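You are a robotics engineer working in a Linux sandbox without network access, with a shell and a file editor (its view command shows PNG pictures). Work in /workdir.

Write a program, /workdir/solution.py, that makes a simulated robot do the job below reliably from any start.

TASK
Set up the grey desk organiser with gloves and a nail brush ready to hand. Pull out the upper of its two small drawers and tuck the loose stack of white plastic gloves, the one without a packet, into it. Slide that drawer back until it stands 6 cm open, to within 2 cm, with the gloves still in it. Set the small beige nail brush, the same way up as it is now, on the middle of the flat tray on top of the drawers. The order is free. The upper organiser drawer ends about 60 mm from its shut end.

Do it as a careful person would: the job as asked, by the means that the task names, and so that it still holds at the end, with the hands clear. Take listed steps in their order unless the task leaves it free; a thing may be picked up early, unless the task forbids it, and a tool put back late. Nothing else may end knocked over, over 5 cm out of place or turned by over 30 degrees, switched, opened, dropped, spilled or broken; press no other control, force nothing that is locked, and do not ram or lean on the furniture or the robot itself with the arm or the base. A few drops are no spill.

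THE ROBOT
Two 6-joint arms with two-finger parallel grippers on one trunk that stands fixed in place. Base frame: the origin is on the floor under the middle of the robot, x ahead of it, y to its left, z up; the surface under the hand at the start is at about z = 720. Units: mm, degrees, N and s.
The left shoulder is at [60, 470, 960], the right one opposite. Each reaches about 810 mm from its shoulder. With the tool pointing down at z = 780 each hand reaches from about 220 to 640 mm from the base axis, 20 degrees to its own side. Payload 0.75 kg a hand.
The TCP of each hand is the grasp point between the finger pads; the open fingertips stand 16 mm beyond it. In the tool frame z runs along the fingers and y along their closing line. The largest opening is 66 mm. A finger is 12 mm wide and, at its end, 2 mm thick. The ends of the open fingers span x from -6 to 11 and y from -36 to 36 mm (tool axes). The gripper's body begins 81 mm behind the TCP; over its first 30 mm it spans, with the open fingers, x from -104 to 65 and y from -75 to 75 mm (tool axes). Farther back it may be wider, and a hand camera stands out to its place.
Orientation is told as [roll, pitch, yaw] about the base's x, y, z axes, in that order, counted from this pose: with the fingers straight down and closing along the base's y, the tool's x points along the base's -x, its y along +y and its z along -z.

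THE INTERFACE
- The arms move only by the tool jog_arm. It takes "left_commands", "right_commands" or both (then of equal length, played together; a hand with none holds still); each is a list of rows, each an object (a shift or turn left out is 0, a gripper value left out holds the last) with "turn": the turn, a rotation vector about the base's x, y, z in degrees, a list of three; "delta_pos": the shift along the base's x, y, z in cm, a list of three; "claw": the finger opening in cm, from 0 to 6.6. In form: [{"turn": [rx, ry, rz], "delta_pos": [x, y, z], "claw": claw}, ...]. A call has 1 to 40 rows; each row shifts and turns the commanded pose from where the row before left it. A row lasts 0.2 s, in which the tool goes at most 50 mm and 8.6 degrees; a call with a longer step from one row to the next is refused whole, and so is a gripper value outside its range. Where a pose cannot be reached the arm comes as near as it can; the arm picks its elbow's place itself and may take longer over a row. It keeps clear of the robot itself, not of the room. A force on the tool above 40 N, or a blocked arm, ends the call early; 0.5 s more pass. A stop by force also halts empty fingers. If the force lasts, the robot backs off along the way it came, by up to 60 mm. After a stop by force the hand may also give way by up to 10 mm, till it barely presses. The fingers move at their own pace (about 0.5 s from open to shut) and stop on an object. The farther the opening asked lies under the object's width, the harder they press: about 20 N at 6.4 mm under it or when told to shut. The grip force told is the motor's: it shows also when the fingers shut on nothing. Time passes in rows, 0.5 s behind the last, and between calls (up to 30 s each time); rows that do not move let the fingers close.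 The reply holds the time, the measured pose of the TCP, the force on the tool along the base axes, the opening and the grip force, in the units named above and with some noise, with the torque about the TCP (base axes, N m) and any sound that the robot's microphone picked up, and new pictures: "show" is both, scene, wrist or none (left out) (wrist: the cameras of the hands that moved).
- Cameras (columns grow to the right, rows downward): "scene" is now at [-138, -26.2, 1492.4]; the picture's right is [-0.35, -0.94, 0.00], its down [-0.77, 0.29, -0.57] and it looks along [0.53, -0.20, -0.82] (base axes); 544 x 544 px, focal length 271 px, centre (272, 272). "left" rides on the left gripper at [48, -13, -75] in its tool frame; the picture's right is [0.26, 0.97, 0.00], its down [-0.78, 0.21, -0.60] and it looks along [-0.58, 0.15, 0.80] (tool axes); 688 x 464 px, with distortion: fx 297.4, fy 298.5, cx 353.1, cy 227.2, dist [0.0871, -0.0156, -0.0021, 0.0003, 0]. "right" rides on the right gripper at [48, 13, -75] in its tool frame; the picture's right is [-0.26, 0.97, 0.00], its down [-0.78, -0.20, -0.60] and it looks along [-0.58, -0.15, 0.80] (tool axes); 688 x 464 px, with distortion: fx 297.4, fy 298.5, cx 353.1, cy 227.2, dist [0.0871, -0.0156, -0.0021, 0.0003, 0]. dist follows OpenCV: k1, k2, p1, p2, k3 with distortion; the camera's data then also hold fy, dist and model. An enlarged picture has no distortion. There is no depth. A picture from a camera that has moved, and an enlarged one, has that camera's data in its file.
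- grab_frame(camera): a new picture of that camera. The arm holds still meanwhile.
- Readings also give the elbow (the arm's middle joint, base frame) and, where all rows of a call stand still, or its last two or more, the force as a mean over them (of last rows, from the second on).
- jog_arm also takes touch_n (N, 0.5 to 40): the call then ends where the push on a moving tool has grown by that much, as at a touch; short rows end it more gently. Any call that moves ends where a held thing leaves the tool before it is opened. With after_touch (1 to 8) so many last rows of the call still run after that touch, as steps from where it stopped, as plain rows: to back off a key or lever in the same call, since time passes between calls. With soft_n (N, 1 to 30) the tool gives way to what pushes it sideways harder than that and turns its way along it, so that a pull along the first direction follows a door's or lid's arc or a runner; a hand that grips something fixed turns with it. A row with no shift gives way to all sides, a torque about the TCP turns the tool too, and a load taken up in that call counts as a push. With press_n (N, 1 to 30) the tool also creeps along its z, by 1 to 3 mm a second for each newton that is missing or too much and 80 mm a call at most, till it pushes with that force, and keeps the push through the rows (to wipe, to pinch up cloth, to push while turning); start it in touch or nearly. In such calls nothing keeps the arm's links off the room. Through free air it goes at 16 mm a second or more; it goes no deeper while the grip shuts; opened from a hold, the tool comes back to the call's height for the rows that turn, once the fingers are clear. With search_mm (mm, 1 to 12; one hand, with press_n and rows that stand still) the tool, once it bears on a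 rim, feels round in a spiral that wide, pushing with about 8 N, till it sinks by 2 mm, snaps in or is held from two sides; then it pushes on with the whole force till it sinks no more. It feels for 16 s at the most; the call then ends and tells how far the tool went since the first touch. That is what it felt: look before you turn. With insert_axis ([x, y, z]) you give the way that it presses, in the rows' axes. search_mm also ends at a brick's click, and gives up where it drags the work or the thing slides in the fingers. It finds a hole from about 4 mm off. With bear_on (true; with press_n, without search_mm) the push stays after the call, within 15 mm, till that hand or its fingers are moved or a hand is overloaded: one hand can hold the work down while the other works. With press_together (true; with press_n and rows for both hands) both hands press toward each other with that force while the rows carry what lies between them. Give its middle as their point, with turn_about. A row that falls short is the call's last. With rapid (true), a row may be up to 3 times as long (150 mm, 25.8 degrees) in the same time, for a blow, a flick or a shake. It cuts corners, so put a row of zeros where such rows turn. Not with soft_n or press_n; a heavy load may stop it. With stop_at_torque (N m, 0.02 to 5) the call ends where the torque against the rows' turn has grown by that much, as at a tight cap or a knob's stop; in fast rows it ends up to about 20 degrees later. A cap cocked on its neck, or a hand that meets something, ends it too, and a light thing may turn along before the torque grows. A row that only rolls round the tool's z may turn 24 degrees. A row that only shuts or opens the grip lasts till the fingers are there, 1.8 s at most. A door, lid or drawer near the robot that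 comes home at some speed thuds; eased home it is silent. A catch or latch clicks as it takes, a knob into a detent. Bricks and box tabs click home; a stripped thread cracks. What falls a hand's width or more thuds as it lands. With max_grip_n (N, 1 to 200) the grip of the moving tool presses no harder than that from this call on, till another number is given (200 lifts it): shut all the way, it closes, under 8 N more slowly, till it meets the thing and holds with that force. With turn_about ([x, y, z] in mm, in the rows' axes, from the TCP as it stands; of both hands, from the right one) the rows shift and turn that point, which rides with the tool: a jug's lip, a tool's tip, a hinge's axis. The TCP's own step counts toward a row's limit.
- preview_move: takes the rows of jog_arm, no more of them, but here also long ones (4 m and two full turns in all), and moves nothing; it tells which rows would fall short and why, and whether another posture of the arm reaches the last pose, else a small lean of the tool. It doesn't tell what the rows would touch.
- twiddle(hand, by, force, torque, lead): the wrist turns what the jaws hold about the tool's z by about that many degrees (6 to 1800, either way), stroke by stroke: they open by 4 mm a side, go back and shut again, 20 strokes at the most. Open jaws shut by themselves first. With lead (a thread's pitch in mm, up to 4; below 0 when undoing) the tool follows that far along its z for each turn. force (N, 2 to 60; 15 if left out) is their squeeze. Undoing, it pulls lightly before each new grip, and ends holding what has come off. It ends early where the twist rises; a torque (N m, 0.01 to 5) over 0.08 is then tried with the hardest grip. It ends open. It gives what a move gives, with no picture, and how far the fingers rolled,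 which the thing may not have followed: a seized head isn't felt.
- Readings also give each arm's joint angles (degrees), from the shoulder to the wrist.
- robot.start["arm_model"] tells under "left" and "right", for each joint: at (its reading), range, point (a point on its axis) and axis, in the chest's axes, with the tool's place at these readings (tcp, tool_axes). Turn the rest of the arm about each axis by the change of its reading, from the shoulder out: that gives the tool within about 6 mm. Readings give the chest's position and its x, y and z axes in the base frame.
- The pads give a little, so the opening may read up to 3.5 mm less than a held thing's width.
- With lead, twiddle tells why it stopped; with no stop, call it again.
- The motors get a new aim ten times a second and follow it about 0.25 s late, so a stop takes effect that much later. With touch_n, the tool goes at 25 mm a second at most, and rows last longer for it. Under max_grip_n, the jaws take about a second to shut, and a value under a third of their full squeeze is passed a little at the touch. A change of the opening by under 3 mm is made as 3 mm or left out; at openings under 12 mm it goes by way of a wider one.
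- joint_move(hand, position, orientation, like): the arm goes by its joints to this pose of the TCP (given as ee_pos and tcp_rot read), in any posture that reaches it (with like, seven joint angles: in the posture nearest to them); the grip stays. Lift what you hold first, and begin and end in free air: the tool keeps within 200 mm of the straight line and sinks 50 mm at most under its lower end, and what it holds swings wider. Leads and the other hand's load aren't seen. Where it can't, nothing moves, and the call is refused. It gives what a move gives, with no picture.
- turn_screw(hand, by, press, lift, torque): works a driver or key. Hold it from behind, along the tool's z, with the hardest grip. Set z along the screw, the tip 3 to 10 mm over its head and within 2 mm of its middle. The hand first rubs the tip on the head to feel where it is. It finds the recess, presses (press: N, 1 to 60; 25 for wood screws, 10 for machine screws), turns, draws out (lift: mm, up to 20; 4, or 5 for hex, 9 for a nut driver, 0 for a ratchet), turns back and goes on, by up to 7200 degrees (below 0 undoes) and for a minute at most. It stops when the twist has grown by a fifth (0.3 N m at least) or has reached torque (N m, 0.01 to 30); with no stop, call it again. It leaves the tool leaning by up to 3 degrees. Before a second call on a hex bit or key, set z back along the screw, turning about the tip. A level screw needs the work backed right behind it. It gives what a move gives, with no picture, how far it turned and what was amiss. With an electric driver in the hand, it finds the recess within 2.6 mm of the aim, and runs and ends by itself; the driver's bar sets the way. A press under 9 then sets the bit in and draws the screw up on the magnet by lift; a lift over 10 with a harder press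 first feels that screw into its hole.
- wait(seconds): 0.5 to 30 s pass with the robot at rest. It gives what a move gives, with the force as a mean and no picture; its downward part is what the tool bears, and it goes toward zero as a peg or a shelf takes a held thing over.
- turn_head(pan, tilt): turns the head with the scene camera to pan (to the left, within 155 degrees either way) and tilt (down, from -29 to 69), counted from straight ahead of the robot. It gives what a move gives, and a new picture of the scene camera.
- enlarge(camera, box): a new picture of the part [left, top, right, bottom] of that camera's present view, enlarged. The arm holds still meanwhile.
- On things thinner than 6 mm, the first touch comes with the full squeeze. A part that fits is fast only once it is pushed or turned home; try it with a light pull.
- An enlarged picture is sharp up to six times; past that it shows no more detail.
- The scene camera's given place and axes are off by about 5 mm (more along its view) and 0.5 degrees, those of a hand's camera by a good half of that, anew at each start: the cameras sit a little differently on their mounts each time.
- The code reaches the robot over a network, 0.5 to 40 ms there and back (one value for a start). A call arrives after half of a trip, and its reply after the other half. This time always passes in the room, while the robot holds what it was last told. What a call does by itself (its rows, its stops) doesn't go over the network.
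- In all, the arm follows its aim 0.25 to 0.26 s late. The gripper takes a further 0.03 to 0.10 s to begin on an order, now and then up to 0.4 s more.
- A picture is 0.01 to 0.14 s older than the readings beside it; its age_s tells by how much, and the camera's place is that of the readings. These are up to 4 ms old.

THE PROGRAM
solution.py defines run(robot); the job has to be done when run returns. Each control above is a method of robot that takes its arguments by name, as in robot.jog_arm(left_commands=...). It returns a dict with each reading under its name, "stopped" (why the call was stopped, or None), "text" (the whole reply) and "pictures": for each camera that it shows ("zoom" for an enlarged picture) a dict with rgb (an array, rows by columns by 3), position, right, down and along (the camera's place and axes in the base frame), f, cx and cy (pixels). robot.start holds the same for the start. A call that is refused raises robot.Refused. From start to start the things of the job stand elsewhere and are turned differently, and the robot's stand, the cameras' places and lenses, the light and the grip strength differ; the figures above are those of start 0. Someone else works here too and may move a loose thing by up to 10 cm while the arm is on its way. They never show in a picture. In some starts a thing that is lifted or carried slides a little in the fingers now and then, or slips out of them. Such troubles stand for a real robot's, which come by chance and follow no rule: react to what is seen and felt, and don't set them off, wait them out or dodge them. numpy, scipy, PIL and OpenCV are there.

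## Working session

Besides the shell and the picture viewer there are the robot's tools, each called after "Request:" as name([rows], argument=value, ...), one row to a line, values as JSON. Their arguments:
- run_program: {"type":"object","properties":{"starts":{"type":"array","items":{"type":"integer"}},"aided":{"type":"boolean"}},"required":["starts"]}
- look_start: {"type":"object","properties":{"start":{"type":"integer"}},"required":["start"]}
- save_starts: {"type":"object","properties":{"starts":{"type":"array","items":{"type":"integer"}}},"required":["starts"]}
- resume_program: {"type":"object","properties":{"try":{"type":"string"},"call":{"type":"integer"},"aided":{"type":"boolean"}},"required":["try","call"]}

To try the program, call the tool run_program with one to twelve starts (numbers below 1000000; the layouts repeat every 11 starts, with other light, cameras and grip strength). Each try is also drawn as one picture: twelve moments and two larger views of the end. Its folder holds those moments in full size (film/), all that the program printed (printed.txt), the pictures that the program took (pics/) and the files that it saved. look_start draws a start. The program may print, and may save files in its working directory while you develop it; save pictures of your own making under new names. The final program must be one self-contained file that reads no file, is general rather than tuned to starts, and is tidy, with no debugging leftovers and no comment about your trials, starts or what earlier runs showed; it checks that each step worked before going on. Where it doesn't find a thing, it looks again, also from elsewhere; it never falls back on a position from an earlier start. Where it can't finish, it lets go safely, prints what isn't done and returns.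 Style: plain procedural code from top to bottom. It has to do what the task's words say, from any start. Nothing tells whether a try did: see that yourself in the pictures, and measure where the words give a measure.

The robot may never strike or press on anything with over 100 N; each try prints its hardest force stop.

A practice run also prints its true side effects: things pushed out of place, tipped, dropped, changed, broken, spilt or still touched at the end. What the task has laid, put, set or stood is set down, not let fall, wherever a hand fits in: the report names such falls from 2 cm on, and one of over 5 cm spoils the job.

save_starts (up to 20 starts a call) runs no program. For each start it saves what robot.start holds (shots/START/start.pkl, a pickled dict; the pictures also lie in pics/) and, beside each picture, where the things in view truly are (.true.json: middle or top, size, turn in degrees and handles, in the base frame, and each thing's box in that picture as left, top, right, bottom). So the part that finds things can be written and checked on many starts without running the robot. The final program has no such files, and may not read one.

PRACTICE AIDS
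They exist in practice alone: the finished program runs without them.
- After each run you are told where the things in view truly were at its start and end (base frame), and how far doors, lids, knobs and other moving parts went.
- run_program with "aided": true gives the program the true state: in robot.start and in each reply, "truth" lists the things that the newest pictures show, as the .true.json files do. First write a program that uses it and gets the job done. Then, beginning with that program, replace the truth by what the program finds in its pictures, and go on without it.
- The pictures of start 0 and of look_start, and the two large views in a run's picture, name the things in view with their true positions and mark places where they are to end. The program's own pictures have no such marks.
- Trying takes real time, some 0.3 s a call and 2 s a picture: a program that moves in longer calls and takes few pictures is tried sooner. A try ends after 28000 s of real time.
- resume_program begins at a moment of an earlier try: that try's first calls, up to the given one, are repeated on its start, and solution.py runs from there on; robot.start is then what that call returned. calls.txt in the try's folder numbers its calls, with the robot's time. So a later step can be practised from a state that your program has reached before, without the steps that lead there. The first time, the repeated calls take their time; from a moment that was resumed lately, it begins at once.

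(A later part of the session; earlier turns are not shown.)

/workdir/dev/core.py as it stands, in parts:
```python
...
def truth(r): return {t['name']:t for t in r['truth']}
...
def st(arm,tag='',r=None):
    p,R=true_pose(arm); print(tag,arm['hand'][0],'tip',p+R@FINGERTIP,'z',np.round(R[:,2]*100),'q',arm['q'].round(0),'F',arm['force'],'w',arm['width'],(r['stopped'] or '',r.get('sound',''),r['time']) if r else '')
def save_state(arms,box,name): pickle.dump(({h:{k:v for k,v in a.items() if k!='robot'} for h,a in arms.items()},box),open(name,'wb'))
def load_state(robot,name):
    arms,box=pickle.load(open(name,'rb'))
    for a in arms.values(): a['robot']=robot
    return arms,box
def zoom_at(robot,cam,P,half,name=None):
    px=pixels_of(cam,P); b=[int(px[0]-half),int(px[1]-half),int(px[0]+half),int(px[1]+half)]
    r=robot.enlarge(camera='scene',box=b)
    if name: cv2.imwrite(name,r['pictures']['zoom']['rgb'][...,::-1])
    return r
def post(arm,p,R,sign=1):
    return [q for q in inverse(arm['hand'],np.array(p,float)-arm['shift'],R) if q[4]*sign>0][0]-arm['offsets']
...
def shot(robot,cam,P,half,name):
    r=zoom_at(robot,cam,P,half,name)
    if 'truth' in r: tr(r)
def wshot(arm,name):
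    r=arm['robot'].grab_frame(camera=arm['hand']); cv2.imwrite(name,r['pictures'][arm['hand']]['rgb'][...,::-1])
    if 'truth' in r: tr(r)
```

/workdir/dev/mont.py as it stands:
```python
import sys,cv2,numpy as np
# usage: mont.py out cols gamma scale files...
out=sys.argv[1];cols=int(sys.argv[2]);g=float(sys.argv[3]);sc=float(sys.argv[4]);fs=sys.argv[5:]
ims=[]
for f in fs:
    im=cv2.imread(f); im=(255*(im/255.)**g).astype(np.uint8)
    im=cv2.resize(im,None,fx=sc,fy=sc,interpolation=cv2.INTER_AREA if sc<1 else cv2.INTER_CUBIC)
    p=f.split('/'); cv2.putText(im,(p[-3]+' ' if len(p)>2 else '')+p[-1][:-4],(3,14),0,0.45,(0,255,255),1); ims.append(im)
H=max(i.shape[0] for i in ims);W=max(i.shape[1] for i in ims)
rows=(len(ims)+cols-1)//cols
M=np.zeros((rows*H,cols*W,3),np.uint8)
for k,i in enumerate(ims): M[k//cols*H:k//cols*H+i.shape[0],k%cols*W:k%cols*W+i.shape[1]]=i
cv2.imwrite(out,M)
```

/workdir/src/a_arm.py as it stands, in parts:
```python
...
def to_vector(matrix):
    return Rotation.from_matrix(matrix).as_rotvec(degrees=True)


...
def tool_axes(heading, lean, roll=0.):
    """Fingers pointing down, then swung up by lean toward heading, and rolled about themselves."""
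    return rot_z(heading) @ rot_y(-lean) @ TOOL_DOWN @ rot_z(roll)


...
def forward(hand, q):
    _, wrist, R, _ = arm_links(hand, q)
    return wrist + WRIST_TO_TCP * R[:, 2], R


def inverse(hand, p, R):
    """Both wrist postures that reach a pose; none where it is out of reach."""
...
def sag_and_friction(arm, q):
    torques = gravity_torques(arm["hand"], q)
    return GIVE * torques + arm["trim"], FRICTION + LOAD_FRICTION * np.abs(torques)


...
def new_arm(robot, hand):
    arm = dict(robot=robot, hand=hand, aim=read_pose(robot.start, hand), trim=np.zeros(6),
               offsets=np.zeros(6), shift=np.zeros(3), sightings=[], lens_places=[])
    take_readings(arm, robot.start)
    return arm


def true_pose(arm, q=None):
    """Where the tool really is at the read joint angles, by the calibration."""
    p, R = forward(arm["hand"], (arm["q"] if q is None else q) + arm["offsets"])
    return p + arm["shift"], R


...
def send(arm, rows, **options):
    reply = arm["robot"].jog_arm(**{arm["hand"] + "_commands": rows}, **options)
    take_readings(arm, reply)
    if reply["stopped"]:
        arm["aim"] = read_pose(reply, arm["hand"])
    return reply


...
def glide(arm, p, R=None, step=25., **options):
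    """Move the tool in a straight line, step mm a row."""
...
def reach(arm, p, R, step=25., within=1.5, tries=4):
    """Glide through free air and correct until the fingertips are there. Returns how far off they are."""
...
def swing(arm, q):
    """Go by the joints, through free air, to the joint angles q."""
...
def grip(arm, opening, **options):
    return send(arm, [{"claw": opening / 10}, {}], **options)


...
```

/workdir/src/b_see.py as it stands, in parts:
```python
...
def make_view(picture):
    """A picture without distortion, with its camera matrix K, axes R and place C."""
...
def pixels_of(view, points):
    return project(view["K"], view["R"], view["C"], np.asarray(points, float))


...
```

View /tmp/m.png

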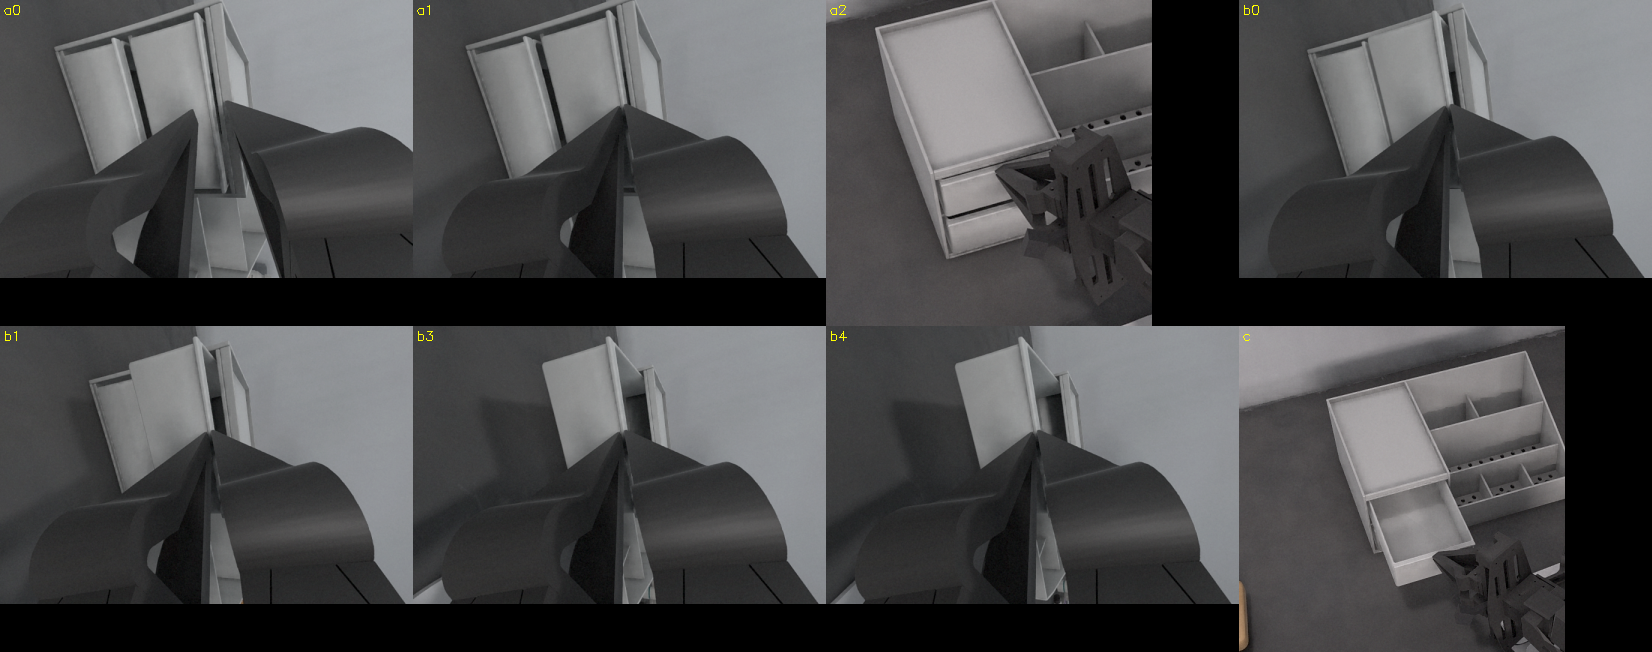

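```bash
cd /workdir; cat > solution.py <<'E'
import sys; sys.path.insert(0,'/workdir/dev')
from core import *
def run(robot):
  with open('out.txt','w') as f, contextlib.redirect_stdout(f):
    arms,box=load_state(robot,'/workdir/dev/s2.pkl'); a=arms['right']; U=box['axes'][:,0]
    cam=make_view(robot.grab_frame(camera='scene')['pictures']['scene'])
    R=tool_axes(25,80,90); tip=at(box,0,0,LIP_HEIGHT)
    p=tip-R@FINGERTIP-U*3.0
    r=glide(a,p-U*125,R,step=5); st(a,'125',r)
    grip(a,18); r=glide(a,p-U*125-R[:,2]*20,R,step=8); st(a,'back',r)
    r=glide(a,p-U*125-R[:,2]*20+[0,0,170],R); st(a,'up',r); grip(a,66)
    G=np.array([279,-293,723.]); R=tool_axes(0,0)
    swing(a,post(a,G+[0,0,230],R)); reach(a,G+[0,0,130],R); st(a,'over'); wshot(a,'a0.png')
    shot(robot,cam,tip,80,'a1.png')
    reach(a,G-R@FINGERTIP+[0,0,8],R); st(a,'near'); wshot(a,'a2.png')
    save_state(arms,box,'/workdir/dev/s3.pkl')
    r=send(a,[{}]*10,press_n=5); st(a,'press',r); print(r['text']); wshot(a,'a3.png')
    r=send(a,[{'claw':0}]+[{}]*5,press_n=5); st(a,'pinch',r); print(r['text']); wshot(a,'a4.png')
    a['aim']=forward('right',a['q']+sag_and_friction(a,a['q'])[0])
    r=glide(a,G+[0,0,60],R,step=10); st(a,'lift',r); wshot(a,'a5.png'); shot(robot,cam,G+[0,0,50],50,'a6.png')
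    r=glide(a,G+[0,0,200],R,step=15); st(a,'lift',r); wshot(a,'a7.png'); shot(robot,cam,G+[0,0,150],60,'a8.png')
    save_state(arms,box,'/workdir/dev/s4.pkl')
E
```

```text
(no output)
```

Request:
resume_program(try="013_start0", call=44, aided=true)

```text
start 0: the program ran to its end; ended at 67 s after 22 calls; force stops 0; side effects: spare gloves is still touched; picture: runs/014_start0/film.png
truly, at the start (base frame, mm): upper organiser drawer middle [545.0, -163.0, 789.0], slid to 0.0 (shut 0.0, open 145.0); loose stack of plastic gloves middle [279.0, -293.0, 723.0], its own corners [[222.0, -226.0, 722.0], [219.0, -359.0, 723.0], [359.0, -349.0, 723.0], [339.0, -218.0, 722.0]], 100% lying open; upper drawer top [546.0, -163.0, 778.0], turned -90.0 degrees; nail brush middle [415.0, 83.0, 737.0], turned 172.0 degrees; top tray of the organiser top [550.0, -163.0, 826.0], turned -90.0 degrees; desk organiser middle [550.0, -251.0, 776.0], turned -90.0 degrees; lower organiser drawer middle [545.0, -163.0, 739.0], slid to 0.0 (shut 0.0, open 145.0); glue stick middle [650.0, -572.0, 768.0], turned -70.0 degrees; pen middle [538.0, -615.0, 725.0], turned -84.0 degrees
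truly, at the end (base frame, mm): upper organiser drawer middle [423.0, -162.0, 789.0], slid to 124.4 (shut 0.0, open 145.0); loose stack of plastic gloves middle [270.0, -291.0, 875.0], its own corners [[217.0, -288.0, 818.0], [211.0, -320.0, 870.0], [342.0, -299.0, 855.0], [322.0, -269.0, 812.0]], 40% lying open; upper drawer top [424.0, -162.0, 778.0], turned -91.0 degrees; nail brush middle [415.0, 83.0, 737.0], turned 172.0 degrees; top tray of the organiser top [552.0, -163.0, 826.0], turned -91.0 degrees; desk organiser middle [551.0, -251.0, 776.0], turned -91.0 degrees
truly, parts that move: upper organiser drawer slides from 0 (shut) to 145 (open) mm: 0 at the start, 0 to 124.4 on the way, 124.4 at the end; lower organiser drawer slides from 0 (shut) to 145 (open) mm: 0 at the start, 0 to 0 on the way, 0 at the end
```

```bash
cd /workdir/runs/014_start0; grep -v '^left\|^chest\|^head\|elbow\|joint' out.txt; cat calls.txt | tail -23; python ../../dev/mont.py /tmp/m.png 3 0.7 0.75 a?.png
```

```text
125 r tip [ 331.2 -163.1  820.3] z [ 89.  42. -17.] q [ 71.  39. 143.  48. -84.  92.] F [  4.7   5.8 -11.4] w 2.3 ('', '', 44.9)
back r tip [ 314.8 -171.9  825.8] z [ 90.  41. -17.] q [ 74.  38. 146.  52. -86.  93.] F [  7.8   6.3 -11.6] w 18.4 ('', '', 47.1)
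up r tip [ 310.2 -171.2  991.7] z [ 89.  42. -17.] q [ 75.  -6. 149.  65. -62.  56.] F [  0.1  -0.7 -11.9] w 18.4 ('', '', 49.1)
over r tip [ 275.  -293.7  839.3] z [   0.    0. -100.] q [ 39.  -1. 135.   2.  43.  40.] F [2.8 0.6 8.2] w 65.8 
   truth {'upper organise': ([423.0, -162.0, 789.0], 124.4), 'loose stack of': ([279.0, -293.0, 723.0], None), 'nail brush': ([415.0, 83.0, 737.0], 172.0), 'desk organiser': ([551.0, -251.0, 776.0], -91.0)}
   truth {'upper organise': ([423.0, -162.0, 789.0], 124.4), 'loose stack of': ([279.0, -293.0, 723.0], None), 'nail brush': ([415.0, 83.0, 737.0], 172.0), 'desk organiser': ([551.0, -251.0, 776.0], -91.0)}
near r tip [ 279.6 -293.9  730.7] z [  -0.   -1. -100.] q [ 39.  20. 137.   1.  20.  40.] F [-7.9 -4.5  6.9] w 65.8 
   truth {'upper organise': ([423.0, -162.0, 789.0], 124.4), 'loose stack of': ([279.0, -293.0, 723.0], None), 'nail brush': ([415.0, 83.0, 737.0], 172.0), 'desk organiser': ([551.0, -251.0, 776.0], -91.0)}
press r tip [ 281.5 -292.4  726.4] z [   0.   -0. -100.] q [ 39.  21. 137.   2.  19.  40.] F [-9.4 -6.1 12.7] w 65.5 ('', '', 59.4)
time: 59.4
right_ee_pos: [283.4, -288.3, 740.0]
right_tcp_rot: [2.3, -1.8, -2.4]
right_wrist_force: [-9.4, -6.1, 12.7]
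right_mean force: [-8.31, -5.6, 11.82]
right_torque: [-0.2, 0.18, 0.05]
right_gripper_width: 65.5
right_gripper_force: 0.1
   truth {'upper organise': ([423.0, -162.0, 789.0], 124.4), 'loose stack of': ([281.0, -291.0, 723.0], None), 'nail brush': ([415.0, 83.0, 737.0], 172.0), 'desk organiser': ([551.0, -251.0, 776.0], -91.0)}
pinch r tip [ 283.4 -290.6  726. ] z [   1.    1. -100.] q [ 39.  21. 136.   2.  19.  39.] F [-2.3 -0.1  9.8] w 6.9 ('', '', 62.4)
time: 62.4
right_ee_pos: [285.3, -286.7, 739.8]
right_tcp_rot: [2.8, -2.2, -2.2]
right_wrist_force: [-2.3, -0.1, 9.8]
right_mean force: [-2.31, -1.2, 12.68]
right_torque: [-0.14, 0.13, 0.11]
right_gripper_width: 6.9
right_gripper_force: 13.6
   truth {'upper organise': ([423.0, -162.0, 789.0], 124.4), 'loose stack of': ([283.0, -276.0, 725.0], None), 'nail brush': ([415.0, 83.0, 737.0], 172.0), 'desk organiser': ([551.0, -251.0, 776.0], -91.0)}
lift r tip [ 272.3 -296.1  763.3] z [  -1.   -1. -100.] q [ 39.  13. 138.   1.  27.  41.] F [ 10.5   6.7 -12.3] w 6.4 ('', '', 64.0)
   truth {'upper organise': ([423.0, -162.0, 789.0], 124.4), 'loose stack of': ([272.0, -286.0, 744.0], None), 'nail brush': ([415.0, 83.0, 737.0], 172.0), 'desk organiser': ([551.0, -251.0, 776.0], -91.0)}
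   truth {'upper organise': ([423.0, -162.0, 789.0], 124.4), 'loose stack of': ([272.0, -286.0, 744.0], None), 'nail brush': ([415.0, 83.0, 737.0], 172.0), 'desk organiser': ([551.0, -251.0, 776.0], -91.0)}
lift r tip [ 269.7 -294.6  901.2] z [  -1.   -2. -100.] q [ 40.  -9. 129.   2.  58.  41.] F [  1.9  -0.8 -11. ] w 6.4 ('', '', 66.6)
   truth {'upper organise': ([423.0, -162.0, 789.0], 124.4), 'loose stack of': ([271.0, -292.0, 875.0], None), 'nail brush': ([415.0, 83.0, 737.0], 172.0), 'desk organiser': ([551.0, -251.0, 776.0], -91.0)}
   truth {'upper organise': ([423.0, -162.0, 789.0], 124.4), 'loose stack of': ([270.0, -291.0, 875.0], None), 'nail brush': ([415.0, 83.0, 737.0], 172.0), 'desk organiser': ([551.0, -251.0, 776.0], -91.0)}
44 43.1 s enlarge
45 43.1 s grab_frame
46 44.9 s jog_arm
47 46.0 s jog_arm
48 47.1 s jog_arm
49 49.1 s jog_arm
50 50.4 s jog_arm
51 53.6 s joint_move
52 55.1 s jog_arm
53 55.2 s grab_frame
54 55.2 s enlarge
55 56.8 s jog_arm
56 56.8 s grab_frame
57 59.4 s jog_arm
58 59.4 s grab_frame
59 62.4 s jog_arm
60 62.4 s grab_frame
61 64.0 s jog_arm
62 64.0 s grab_frame
63 64.0 s enlarge
64 66.6 s jog_arm
65 66.6 s grab_frame
66 66.7 s enlarge
```

View /tmp/m.png

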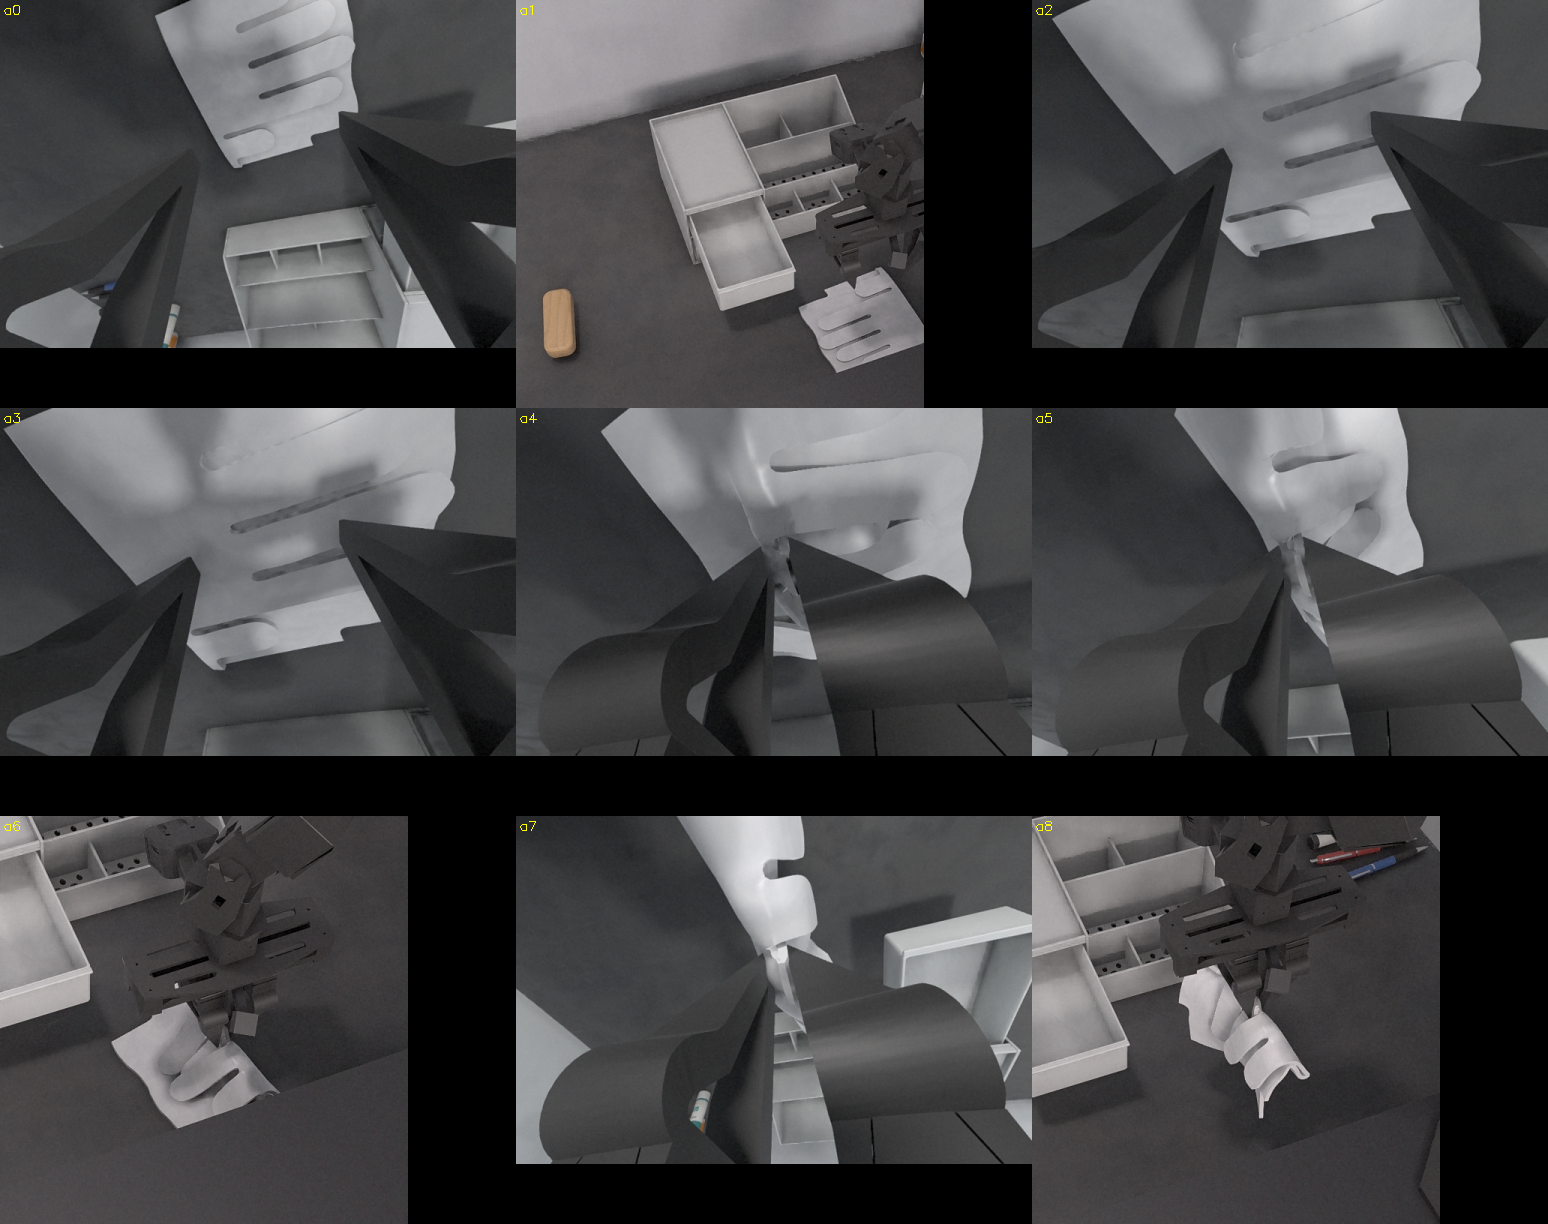

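```bash
cd /workdir; cat >> dev/core.py <<'E'
def tg(r):
    T=truth(r).get('loose stack of plastic gloves')
    if T: print('   gloves',{k:v for k,v in T.items() if k not in('name','box','corners')})
E
sed -i 's/^    if .truth. in r: tr(r)$/    if "truth" in r: tr(r); tg(r)/' dev/core.py
cat > solution.py <<'E'
import sys; sys.path.insert(0,'/workdir/dev')
from core import *
def run(robot):
  with open('out.txt','w') as f, contextlib.redirect_stdout(f):
    arms,box=load_state(robot,'/workdir/dev/s4.pkl'); a=arms['right']; U=box['axes'][:,0]
    cam=make_view(robot.grab_frame(camera='scene')['pictures']['scene'])
    R=tool_axes(0,0); T=lambda u,v,w: at(box,u,v,w)-R@FINGERTIP; M=at(box,-60,0,100)
    reach(a,np.r_[true_pose(a)[0][:2],T(0,0,225)[2]],R); st(a,'up')
    reach(a,T(-68,0,225),R); st(a,'over'); shot(robot,cam,M,55,'a0.png')
    reach(a,T(-68,0,150),R,step=10); st(a,'150'); shot(robot,cam,M,45,'a1.png')
    reach(a,T(-68,0,110),R,step=10); st(a,'110'); shot(robot,cam,M,45,'a2.png')
    reach(a,T(-68,0,75),R,step=10,tries=2); st(a,'75'); shot(robot,cam,M,45,'a3.png')
    reach(a,T(-40,0,72),R,step=10,tries=2); st(a,'in'); shot(robot,cam,M,45,'a4.png');wshot(a,'a5.png')
    grip(a,30); shot(robot,cam,M,45,'a6.png')
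    reach(a,T(-50,0,200),R,step=15,tries=1); wshot(a,'a7.png')
    reach(a,T(-150,-150,260),R,tries=1); shot(robot,cam,M,45,'a8.png')
    save_state(arms,box,'/workdir/dev/s5.pkl')
E
```

```text
(no output)
```

Request:
resume_program(try="014_start0", call=66, aided=true)

```text
start 0: the program ran to its end; ended at 89 s after 28 calls; force stops 0; side effects: none; picture: runs/015_start0/film.png
truly, at the start (base frame, mm): upper organiser drawer middle [545.0, -163.0, 789.0], slid to 0.0 (shut 0.0, open 145.0); loose stack of plastic gloves middle [279.0, -293.0, 723.0], its own corners [[222.0, -226.0, 722.0], [219.0, -359.0, 723.0], [359.0, -349.0, 723.0], [339.0, -218.0, 722.0]], 100% lying open; upper drawer top [546.0, -163.0, 778.0], turned -90.0 degrees; nail brush middle [415.0, 83.0, 737.0], turned 172.0 degrees; top tray of the organiser top [550.0, -163.0, 826.0], turned -90.0 degrees; desk organiser middle [550.0, -251.0, 776.0], turned -90.0 degrees; lower organiser drawer middle [545.0, -163.0, 739.0], slid to 0.0 (shut 0.0, open 145.0); glue stick middle [650.0, -572.0, 768.0], turned -70.0 degrees; pen middle [538.0, -615.0, 725.0], turned -84.0 degrees
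truly, at the end (base frame, mm): upper organiser drawer middle [446.0, -162.0, 789.0], slid to 101.3 (shut 0.0, open 145.0); loose stack of plastic gloves middle [421.0, -165.0, 791.0], its own corners [[378.0, -199.0, 782.0], [363.0, -205.0, 791.0], [497.0, -181.0, 786.0], [489.0, -183.0, 782.0]], 72% lying open; upper drawer top [447.0, -162.0, 778.0], turned -91.0 degrees; nail brush middle [415.0, 83.0, 737.0], turned 172.0 degrees; top tray of the organiser top [552.0, -163.0, 826.0], turned -91.0 degrees; desk organiser middle [551.0, -251.0, 776.0], turned -91.0 degrees; lower organiser drawer middle [547.0, -163.0, 739.0], slid to 0.0 (shut 0.0, open 145.0)
truly, parts that move: upper organiser drawer slides from 0 (shut) to 145 (open) mm: 0 at the start, 0 to 126.8 on the way, 101.3 at the end; lower organiser drawer slides from 0 (shut) to 145 (open) mm: 0 at the start, 0 to 0 on the way, 0 at the end
```

```bash
cd /workdir/runs/015_start0; cat out.txt; cat calls.txt | tail -1; python ../../dev/mont.py /tmp/m.png 3 0.7 0.75 a?.png
```

```text
up r tip [ 270.3 -295.2  945.7] z [   0.    0. -100.] q [ 40. -14. 125.   2.  66.  41.] F [-9.1 -4.5 -0.1] w 6.4 
over r tip [ 389.4 -163.3  944.2] z [  -0.   -0. -100.] q [43. 19. 84.  2. 75. 44.] F [ 2.8  3.  -5.3] w 6.4 
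   truth {'upper organise': ([423.0, -162.0, 789.0], 124.4), 'loose stack of': ([391.0, -159.0, 917.0], None), 'nail brush': ([415.0, 83.0, 737.0], 172.0), 'desk organiser': ([551.0, -251.0, 776.0], -91.0)}
   gloves {'centre': [391.0, -159.0, 917.0], 'top_z': 964.0, 'own_corners': [[343.0, -155.0, 859.0], [332.0, -185.0, 910.0], [458.0, -160.0, 893.0], [436.0, -134.0, 853.0]], 'lies_open': 0.39}
150 r tip [ 390.2 -161.8  869.8] z [   1.    0. -100.] q [43. 23. 92.  2. 61. 44.] F [ 2.9  1.4 -7.4] w 6.4 
   truth {'upper organise': ([423.0, -162.0, 789.0], 124.4), 'loose stack of': ([392.0, -157.0, 842.0], None), 'nail brush': ([415.0, 83.0, 737.0], 172.0), 'desk organiser': ([551.0, -251.0, 776.0], -91.0)}
   gloves {'centre': [392.0, -157.0, 842.0], 'top_z': 890.0, 'own_corners': [[346.0, -151.0, 784.0], [333.0, -182.0, 835.0], [455.0, -155.0, 816.0], [444.0, -141.0, 782.0]], 'lies_open': 0.41}
110 r tip [ 389.6 -163.7  829.1] z [   0.   -0. -100.] q [43. 27. 95.  2. 56. 44.] F [-0.6  0.5 -7.6] w 6.4 
   truth {'upper organise': ([422.0, -162.0, 789.0], 125.4), 'loose stack of': ([391.0, -158.0, 809.0], None), 'nail brush': ([415.0, 83.0, 737.0], 172.0), 'desk organiser': ([551.0, -251.0, 776.0], -91.0)}
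   gloves {'centre': [391.0, -158.0, 809.0], 'top_z': 849.0, 'own_corners': [[352.0, -184.0, 783.0], [335.0, -199.0, 824.0], [459.0, -159.0, 782.0], [453.0, -153.0, 782.0]], 'lies_open': 0.55}
75 r tip [ 389.1 -163.4  792.8] z [  -0.   -0. -100.] q [43. 31. 96.  2. 50. 44.] F [-2.2 -1.1 -0.2] w 6.4 
   truth {'upper organise': ([420.0, -162.0, 789.0], 126.8), 'loose stack of': ([390.0, -160.0, 791.0], None), 'nail brush': ([415.0, 83.0, 737.0], 172.0), 'desk organiser': ([551.0, -251.0, 776.0], -91.0)}
   gloves {'centre': [390.0, -160.0, 791.0], 'top_z': 816.0, 'own_corners': [[349.0, -197.0, 783.0], [336.0, -198.0, 800.0], [464.0, -171.0, 785.0], [460.0, -170.0, 782.0]], 'lies_open': 0.65}
in r tip [ 418.9 -164.   791. ] z [   0.   -0. -100.] q [40. 34. 90.  2. 53. 41.] F [-8.2 -6.2  7.7] w 6.4 
   truth {'upper organise': ([446.0, -162.0, 789.0], 100.6), 'loose stack of': ([420.0, -161.0, 790.0], None), 'nail brush': ([415.0, 83.0, 737.0], 172.0), 'desk organiser': ([551.0, -251.0, 776.0], -91.0)}
   gloves {'centre': [420.0, -161.0, 790.0], 'top_z': 813.0, 'own_corners': [[378.0, -197.0, 783.0], [363.0, -199.0, 795.0], [494.0, -172.0, 785.0], [489.0, -174.0, 782.0]], 'lies_open': 0.68}
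   truth {'upper organise': ([447.0, -162.0, 789.0], 100.6), 'loose stack of': ([420.0, -161.0, 790.0], None), 'nail brush': ([415.0, 83.0, 737.0], 172.0), 'desk organiser': ([551.0, -251.0, 776.0], -91.0)}
   gloves {'centre': [420.0, -161.0, 790.0], 'top_z': 813.0, 'own_corners': [[378.0, -197.0, 783.0], [363.0, -199.0, 795.0], [494.0, -172.0, 785.0], [489.0, -174.0, 782.0]], 'lies_open': 0.68}
   truth {'upper organise': ([447.0, -162.0, 789.0], 100.5), 'loose stack of': ([421.0, -164.0, 790.0], None), 'nail brush': ([415.0, 83.0, 737.0], 172.0), 'desk organiser': ([551.0, -251.0, 776.0], -91.0)}
   gloves {'centre': [421.0, -164.0, 790.0], 'top_z': 810.0, 'own_corners': [[378.0, -198.0, 782.0], [363.0, -204.0, 793.0], [495.0, -179.0, 787.0], [488.0, -181.0, 782.0]], 'lies_open': 0.7}
   truth {'upper organise': ([446.0, -162.0, 789.0], 101.3), 'loose stack of': ([421.0, -165.0, 791.0], None), 'nail brush': ([415.0, 83.0, 737.0], 172.0), 'desk organiser': ([551.0, -251.0, 776.0], -91.0)}
   gloves {'centre': [421.0, -165.0, 791.0], 'top_z': 814.0, 'own_corners': [[378.0, -199.0, 782.0], [363.0, -205.0, 791.0], [497.0, -181.0, 786.0], [489.0, -183.0, 782.0]], 'lies_open': 0.72}
   truth {'upper organise': ([446.0, -162.0, 789.0], 101.3), 'loose stack of': ([421.0, -165.0, 791.0], None), 'nail brush': ([415.0, 83.0, 737.0], 172.0), 'desk organiser': ([551.0, -251.0, 776.0], -91.0)}
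   gloves {'centre': [421.0, -165.0, 791.0], 'top_z': 814.0, 'own_corners': [[378.0, -199.0, 782.0], [363.0, -205.0, 791.0], [497.0, -181.0, 786.0], [489.0, -183.0, 782.0]], 'lies_open': 0.72}
94 89.1 s enlarge
```

View /tmp/m.png

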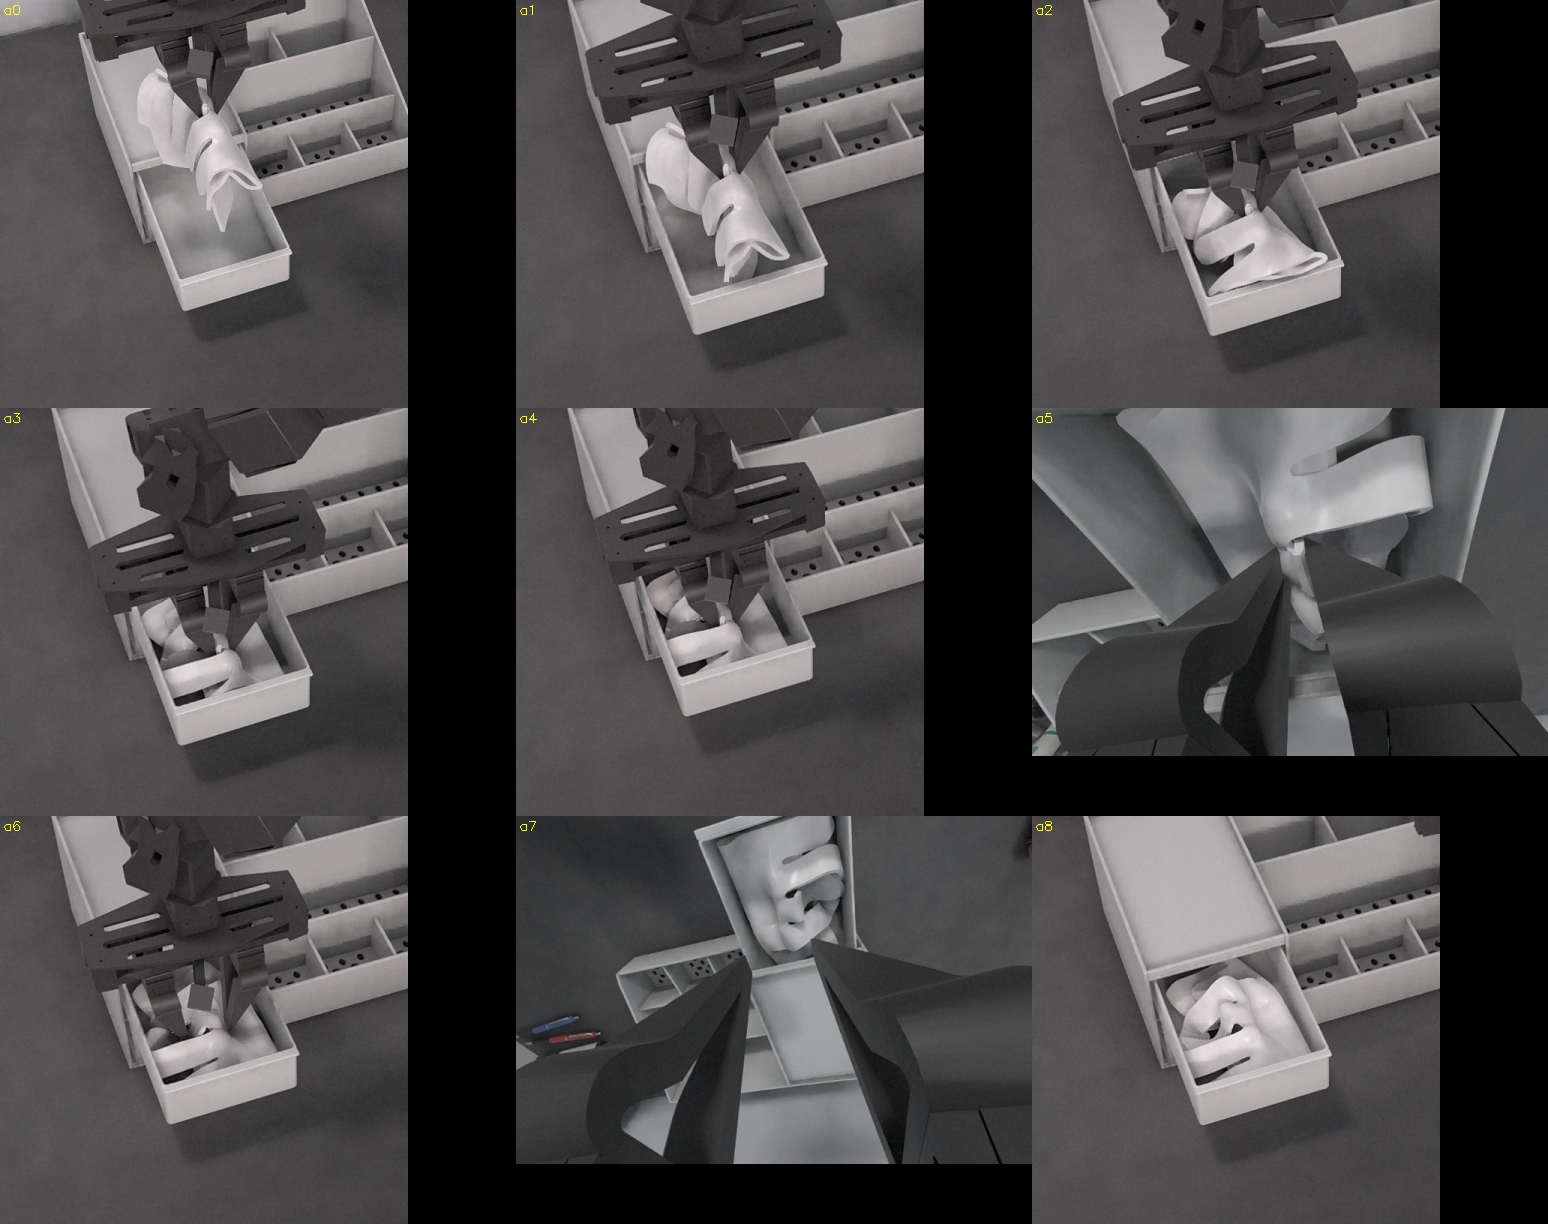

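```bash
cd /workdir; cat > solution.py <<'E'
import sys; sys.path.insert(0,'/workdir/dev')
from core import *
def can(a,p,R):
    q=a['q']; p0,R0=a['aim']; mid=np.array([p[0]+60,p[1],980.])
    rows=[{'delta_pos':((mid-p0)/10).tolist(),'turn':to_vector(R@R0.T).tolist()},{'delta_pos':[0,0,(p[2]-980)/10]},{'delta_pos':[-6,0,0]}]
    return a['robot'].preview_move(**{a['hand']+'_commands':rows})['text']
def run(robot):
  with open('out.txt','w') as f, contextlib.redirect_stdout(f):
    arms={h:new_arm(robot,h) for h in HANDS}
    for h,a in arms.items(): swing(a,post(a,[190,-SIDE[h]*490,1080],tool_axes(0,0)))
    cam=make_view(robot.turn_head(pan=0,tilt=45)['pictures']['scene'])
    a=arms['right']
    for k,(head,lean,roll) in enumerate([(90,80,0),(90,80,90),(90,80,-90),(90,80,160),(0,0,0)]):
        R=tool_axes(head,lean,roll); p=np.array([330,0,1100.])
        Q=[q for q in inverse('right',p,R) if abs(q[3])<170 and abs(q[5])<170 and -100<q[4]<120]
        swing(a,Q[0]); p,R=true_pose(a); r=zoom_at(robot,cam,p-R[:,2]*110,75); v=make_view(r['pictures']['zoom'])
        im=(255*(v['rgb'][...,::-1]/255.)**.5).astype(np.uint8).copy()
        for z in(-81,-111):
            P=pixels_of(v,p+np.array([(-104,-75,z),(65,-75,z),(65,75,z),(-104,75,z)])@R.T); cv2.polylines(im,[P.astype(np.int32)],True,(0,255,0))
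        for z in (14,-200): cv2.circle(im,tuple(int(c) for c in pixels_of(v,p+R[:,2]*z)),3,(0,0,255),-1)
        cv2.imwrite(f'a{k}.png',im)
    swing(a,post(a,[330,-250,1000],tool_axes(0,0)))
    for y in(-250,-100):
        for x in(260,240,220,200,180,150): print(x,y,can(a,np.array([x,y,740.]),tool_axes(0,0))[:250])
    R=tool_axes(25,80,90); swing(a,post(a,[380,-163,1000],R,-1))
    for x,z in((330,820),(330,800),(300,820),(330,780),(300,800),(270,820)): print(x,z,can(a,np.array([x,-163,z]),R)[:250])
    B=np.array([415,83,737.]); a=arms['left']; swing(arms['right'],post(arms['right'],[190,-490,1080],tool_axes(0,0)))
    R=tool_axes(-8,40,0); swing(a,post(a,B+[-60,0,200],R)); grip(a,66)
    reach(a,B+[-30,0,110],R); wshot(a,'b0.png'); reach(a,B+[-20,0,50],R); wshot(a,'b1.png')
    reach(a,B+[-20,0,120],R); R=tool_axes(-90,50,0); reach(a,B+[0,50,120],R); reach(a,B+[0,50,50],R); wshot(a,'b2.png'); st(a)
E
```

```text
(no output)
```

Request:
run_program(starts=[0], aided=true)

```text
start 0: the program crashed; ended at 15 s after 11 calls; force stops 0; side effects: none; picture: runs/016_start0/film.png
truly, at the start (base frame, mm): upper organiser drawer middle [545.0, -163.0, 789.0], slid to 0.0 (shut 0.0, open 145.0); loose stack of plastic gloves middle [279.0, -293.0, 723.0], its own corners [[222.0, -226.0, 722.0], [219.0, -359.0, 723.0], [359.0, -349.0, 723.0], [339.0, -218.0, 722.0]], 100% lying open; upper drawer top [546.0, -163.0, 778.0], turned -90.0 degrees; nail brush middle [415.0, 83.0, 737.0], turned 172.0 degrees; top tray of the organiser top [550.0, -163.0, 826.0], turned -90.0 degrees; desk organiser middle [550.0, -251.0, 776.0], turned -90.0 degrees; lower organiser drawer middle [545.0, -163.0, 739.0], slid to 0.0 (shut 0.0, open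 145.0); glue stick middle [650.0, -572.0, 768.0], turned -70.0 degrees; pen middle [538.0, -615.0, 725.0], turned -84.0 degrees
truly, at the end (base frame, mm): upper organiser drawer middle [545.0, -163.0, 789.0], slid to 0.0 (shut 0.0, open 145.0); loose stack of plastic gloves middle [279.0, -293.0, 723.0], its own corners [[222.0, -226.0, 722.0], [219.0, -359.0, 723.0], [359.0, -349.0, 723.0], [339.0, -218.0, 722.0]], 100% lying open; nail brush middle [415.0, 83.0, 737.0], turned 172.0 degrees
truly, parts that move: upper organiser drawer slides from 0 (shut) to 145 (open) mm: 0 at the start, 0 to 0 on the way, 0 at the end; lower organiser drawer slides from 0 (shut) to 145 (open) mm: 0 at the start, 0 to 0 on the way, 0 at the end
Traceback (most recent call last):
  File "solution.py", line 16, in run
    swing(a,Q[0]); p,R=true_pose(a); r=zoom_at(robot,cam,p-R[:,2]*110,75); v=make_view(r['pictures']['zoom'])
            ~^^^
IndexError: list index out of range
```

```bash
cd /workdir/runs/016_start0; cat out.txt; python ../../dev/mont.py /tmp/m.png 3 1 0.8 a?.png b?.png
```

```text
[ WARN:0@0.076] global loadsave.cpp:275 findDecoder imread_('b?.png'): can't open/read file: check file path/integrity
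Traceback (most recent call last):
  File "/workdir/runs/016_start0/../../dev/mont.py", line 6, in <module>
    im=cv2.imread(f); im=(255*(im/255.)**g).astype(np.uint8)
                               ~~^~~~~
TypeError: unsupported operand type(s) for /: 'NoneType' and 'float'
```

View /tmp/m.png

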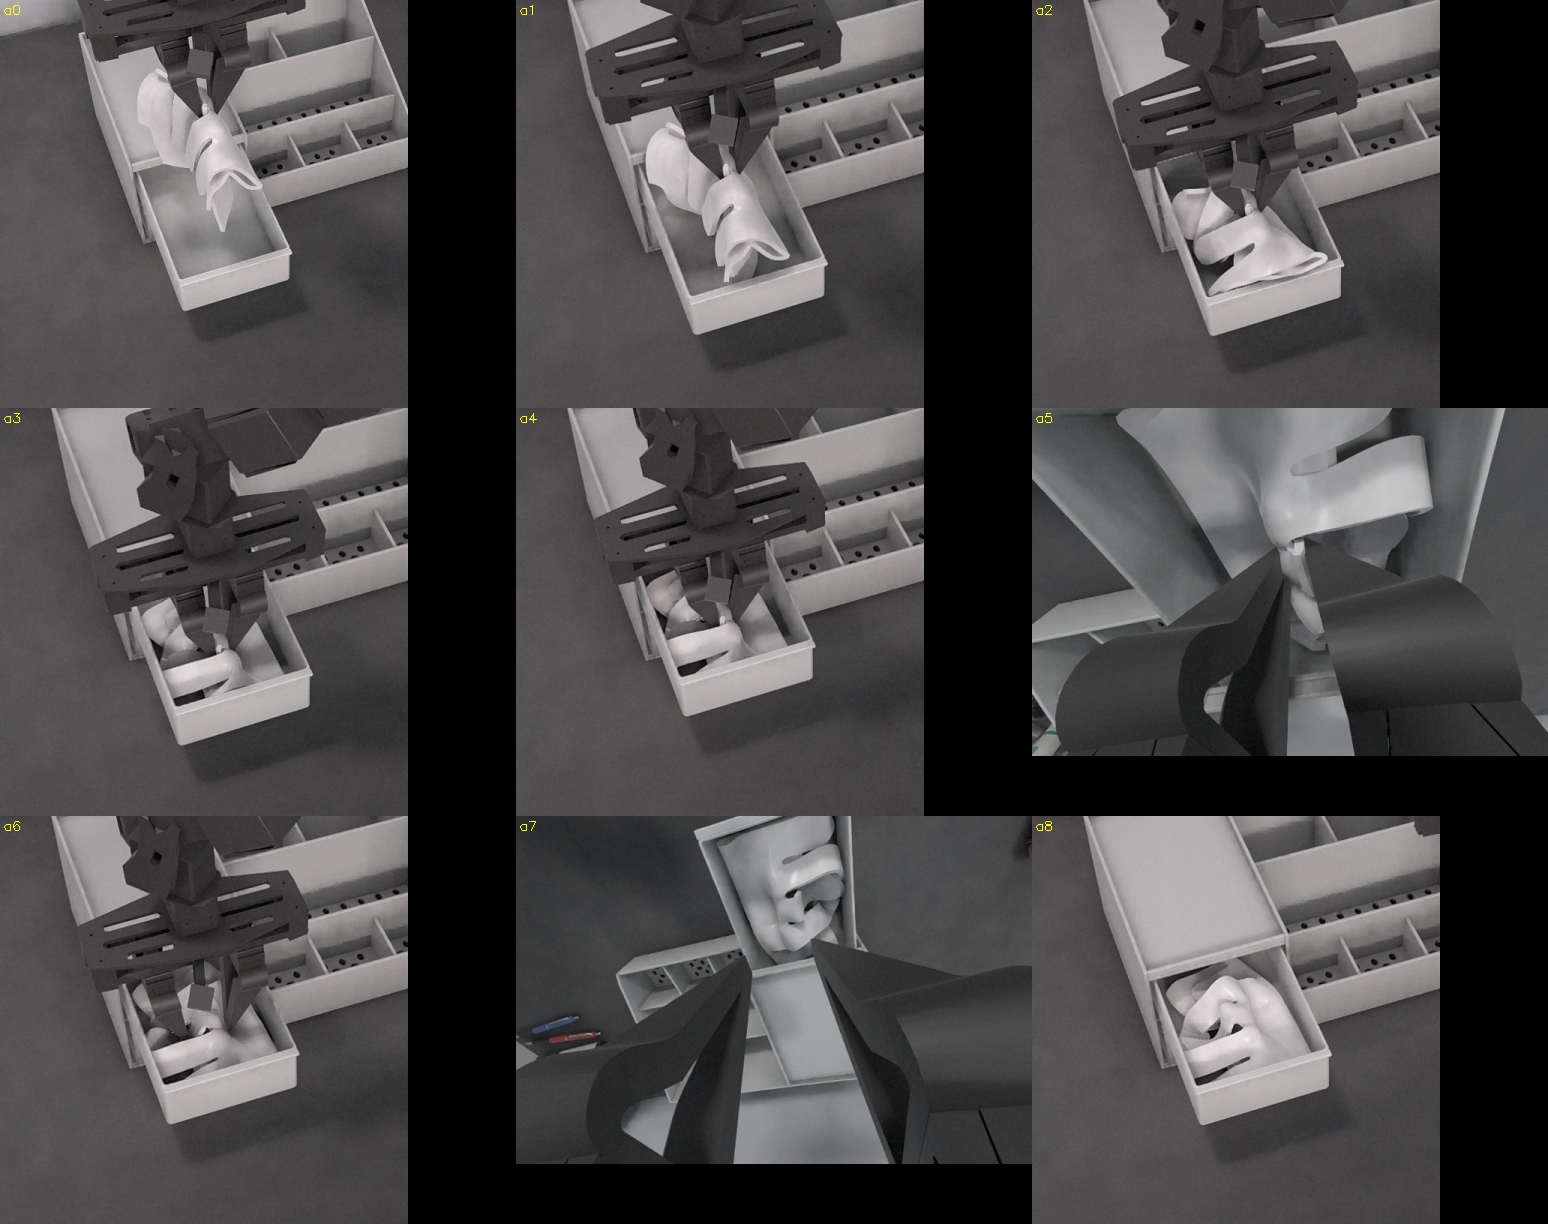

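```bash
cd /workdir; rm /tmp/m.png; sed -i 's/\[(90,80,0),(90,80,90),(90,80,-90),(90,80,160),(0,0,0)\]/[(90,80,0),(90,80,90),(90,80,-90),(90,0,0),(0,0,0)]/; s/p=np.array(\[330,0,1100.\])/p=np.array([330,0,1100.]) if lean else np.array([330,-150,1000.])/' solution.py
cat > dev/last.sh <<'E'
#!/bin/bash
ls -d /workdir/runs/* | tail -1
E
chmod +x dev/last.sh
```

```text
(no output)
```

Request:
run_program(starts=[0], aided=true)

```text
start 0: the program ran to its end; ended at 60 s after 54 calls; force stops 0; side effects: none; picture: runs/017_start0/film.png
truly, at the start (base frame, mm): upper organiser drawer middle [545.0, -163.0, 789.0], slid to 0.0 (shut 0.0, open 145.0); loose stack of plastic gloves middle [279.0, -293.0, 723.0], its own corners [[222.0, -226.0, 722.0], [219.0, -359.0, 723.0], [359.0, -349.0, 723.0], [339.0, -218.0, 722.0]], 100% lying open; upper drawer top [546.0, -163.0, 778.0], turned -90.0 degrees; nail brush middle [415.0, 83.0, 737.0], turned 172.0 degrees; top tray of the organiser top [550.0, -163.0, 826.0], turned -90.0 degrees; desk organiser middle [550.0, -251.0, 776.0], turned -90.0 degrees; lower organiser drawer middle [545.0, -163.0, 739.0], slid to 0.0 (shut 0.0, open 145.0); glue stick middle [650.0, -572.0, 768.0], turned -70.0 degrees; pen middle [538.0, -615.0, 725.0], turned -84.0 degrees
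truly, at the end (base frame, mm): upper organiser drawer middle [545.0, -163.0, 789.0], slid to 0.0 (shut 0.0, open 145.0); loose stack of plastic gloves middle [279.0, -293.0, 723.0], its own corners [[222.0, -226.0, 722.0], [219.0, -359.0, 723.0], [359.0, -349.0, 723.0], [339.0, -218.0, 722.0]], 100% lying open; nail brush middle [415.0, 83.0, 737.0], turned 172.0 degrees; top tray of the organiser top [550.0, -163.0, 826.0], turned -90.0 degrees; packet of large gloves middle [461.0, 392.0, 723.0], its own corners [[348.0, 299.0, 721.0], [463.0, 305.0, 720.0], [463.0, 480.0, 720.0], [349.0, 484.0, 726.0]], 75% lying open; lower organiser drawer middle [545.0, -163.0, 739.0], slid to 0.0 (shut 0.0, open 145.0); desk organiser middle [550.0, -251.0, 776.0], turned -90.0 degrees
truly, parts that move: upper organiser drawer slides from 0 (shut) to 145 (open) mm: 0 at the start, 0 to 0 on the way, 0 at the end; lower organiser drawer slides from 0 (shut) to 145 (open) mm: 0 at the start, 0 to 0 on the way, 0 at the end
```

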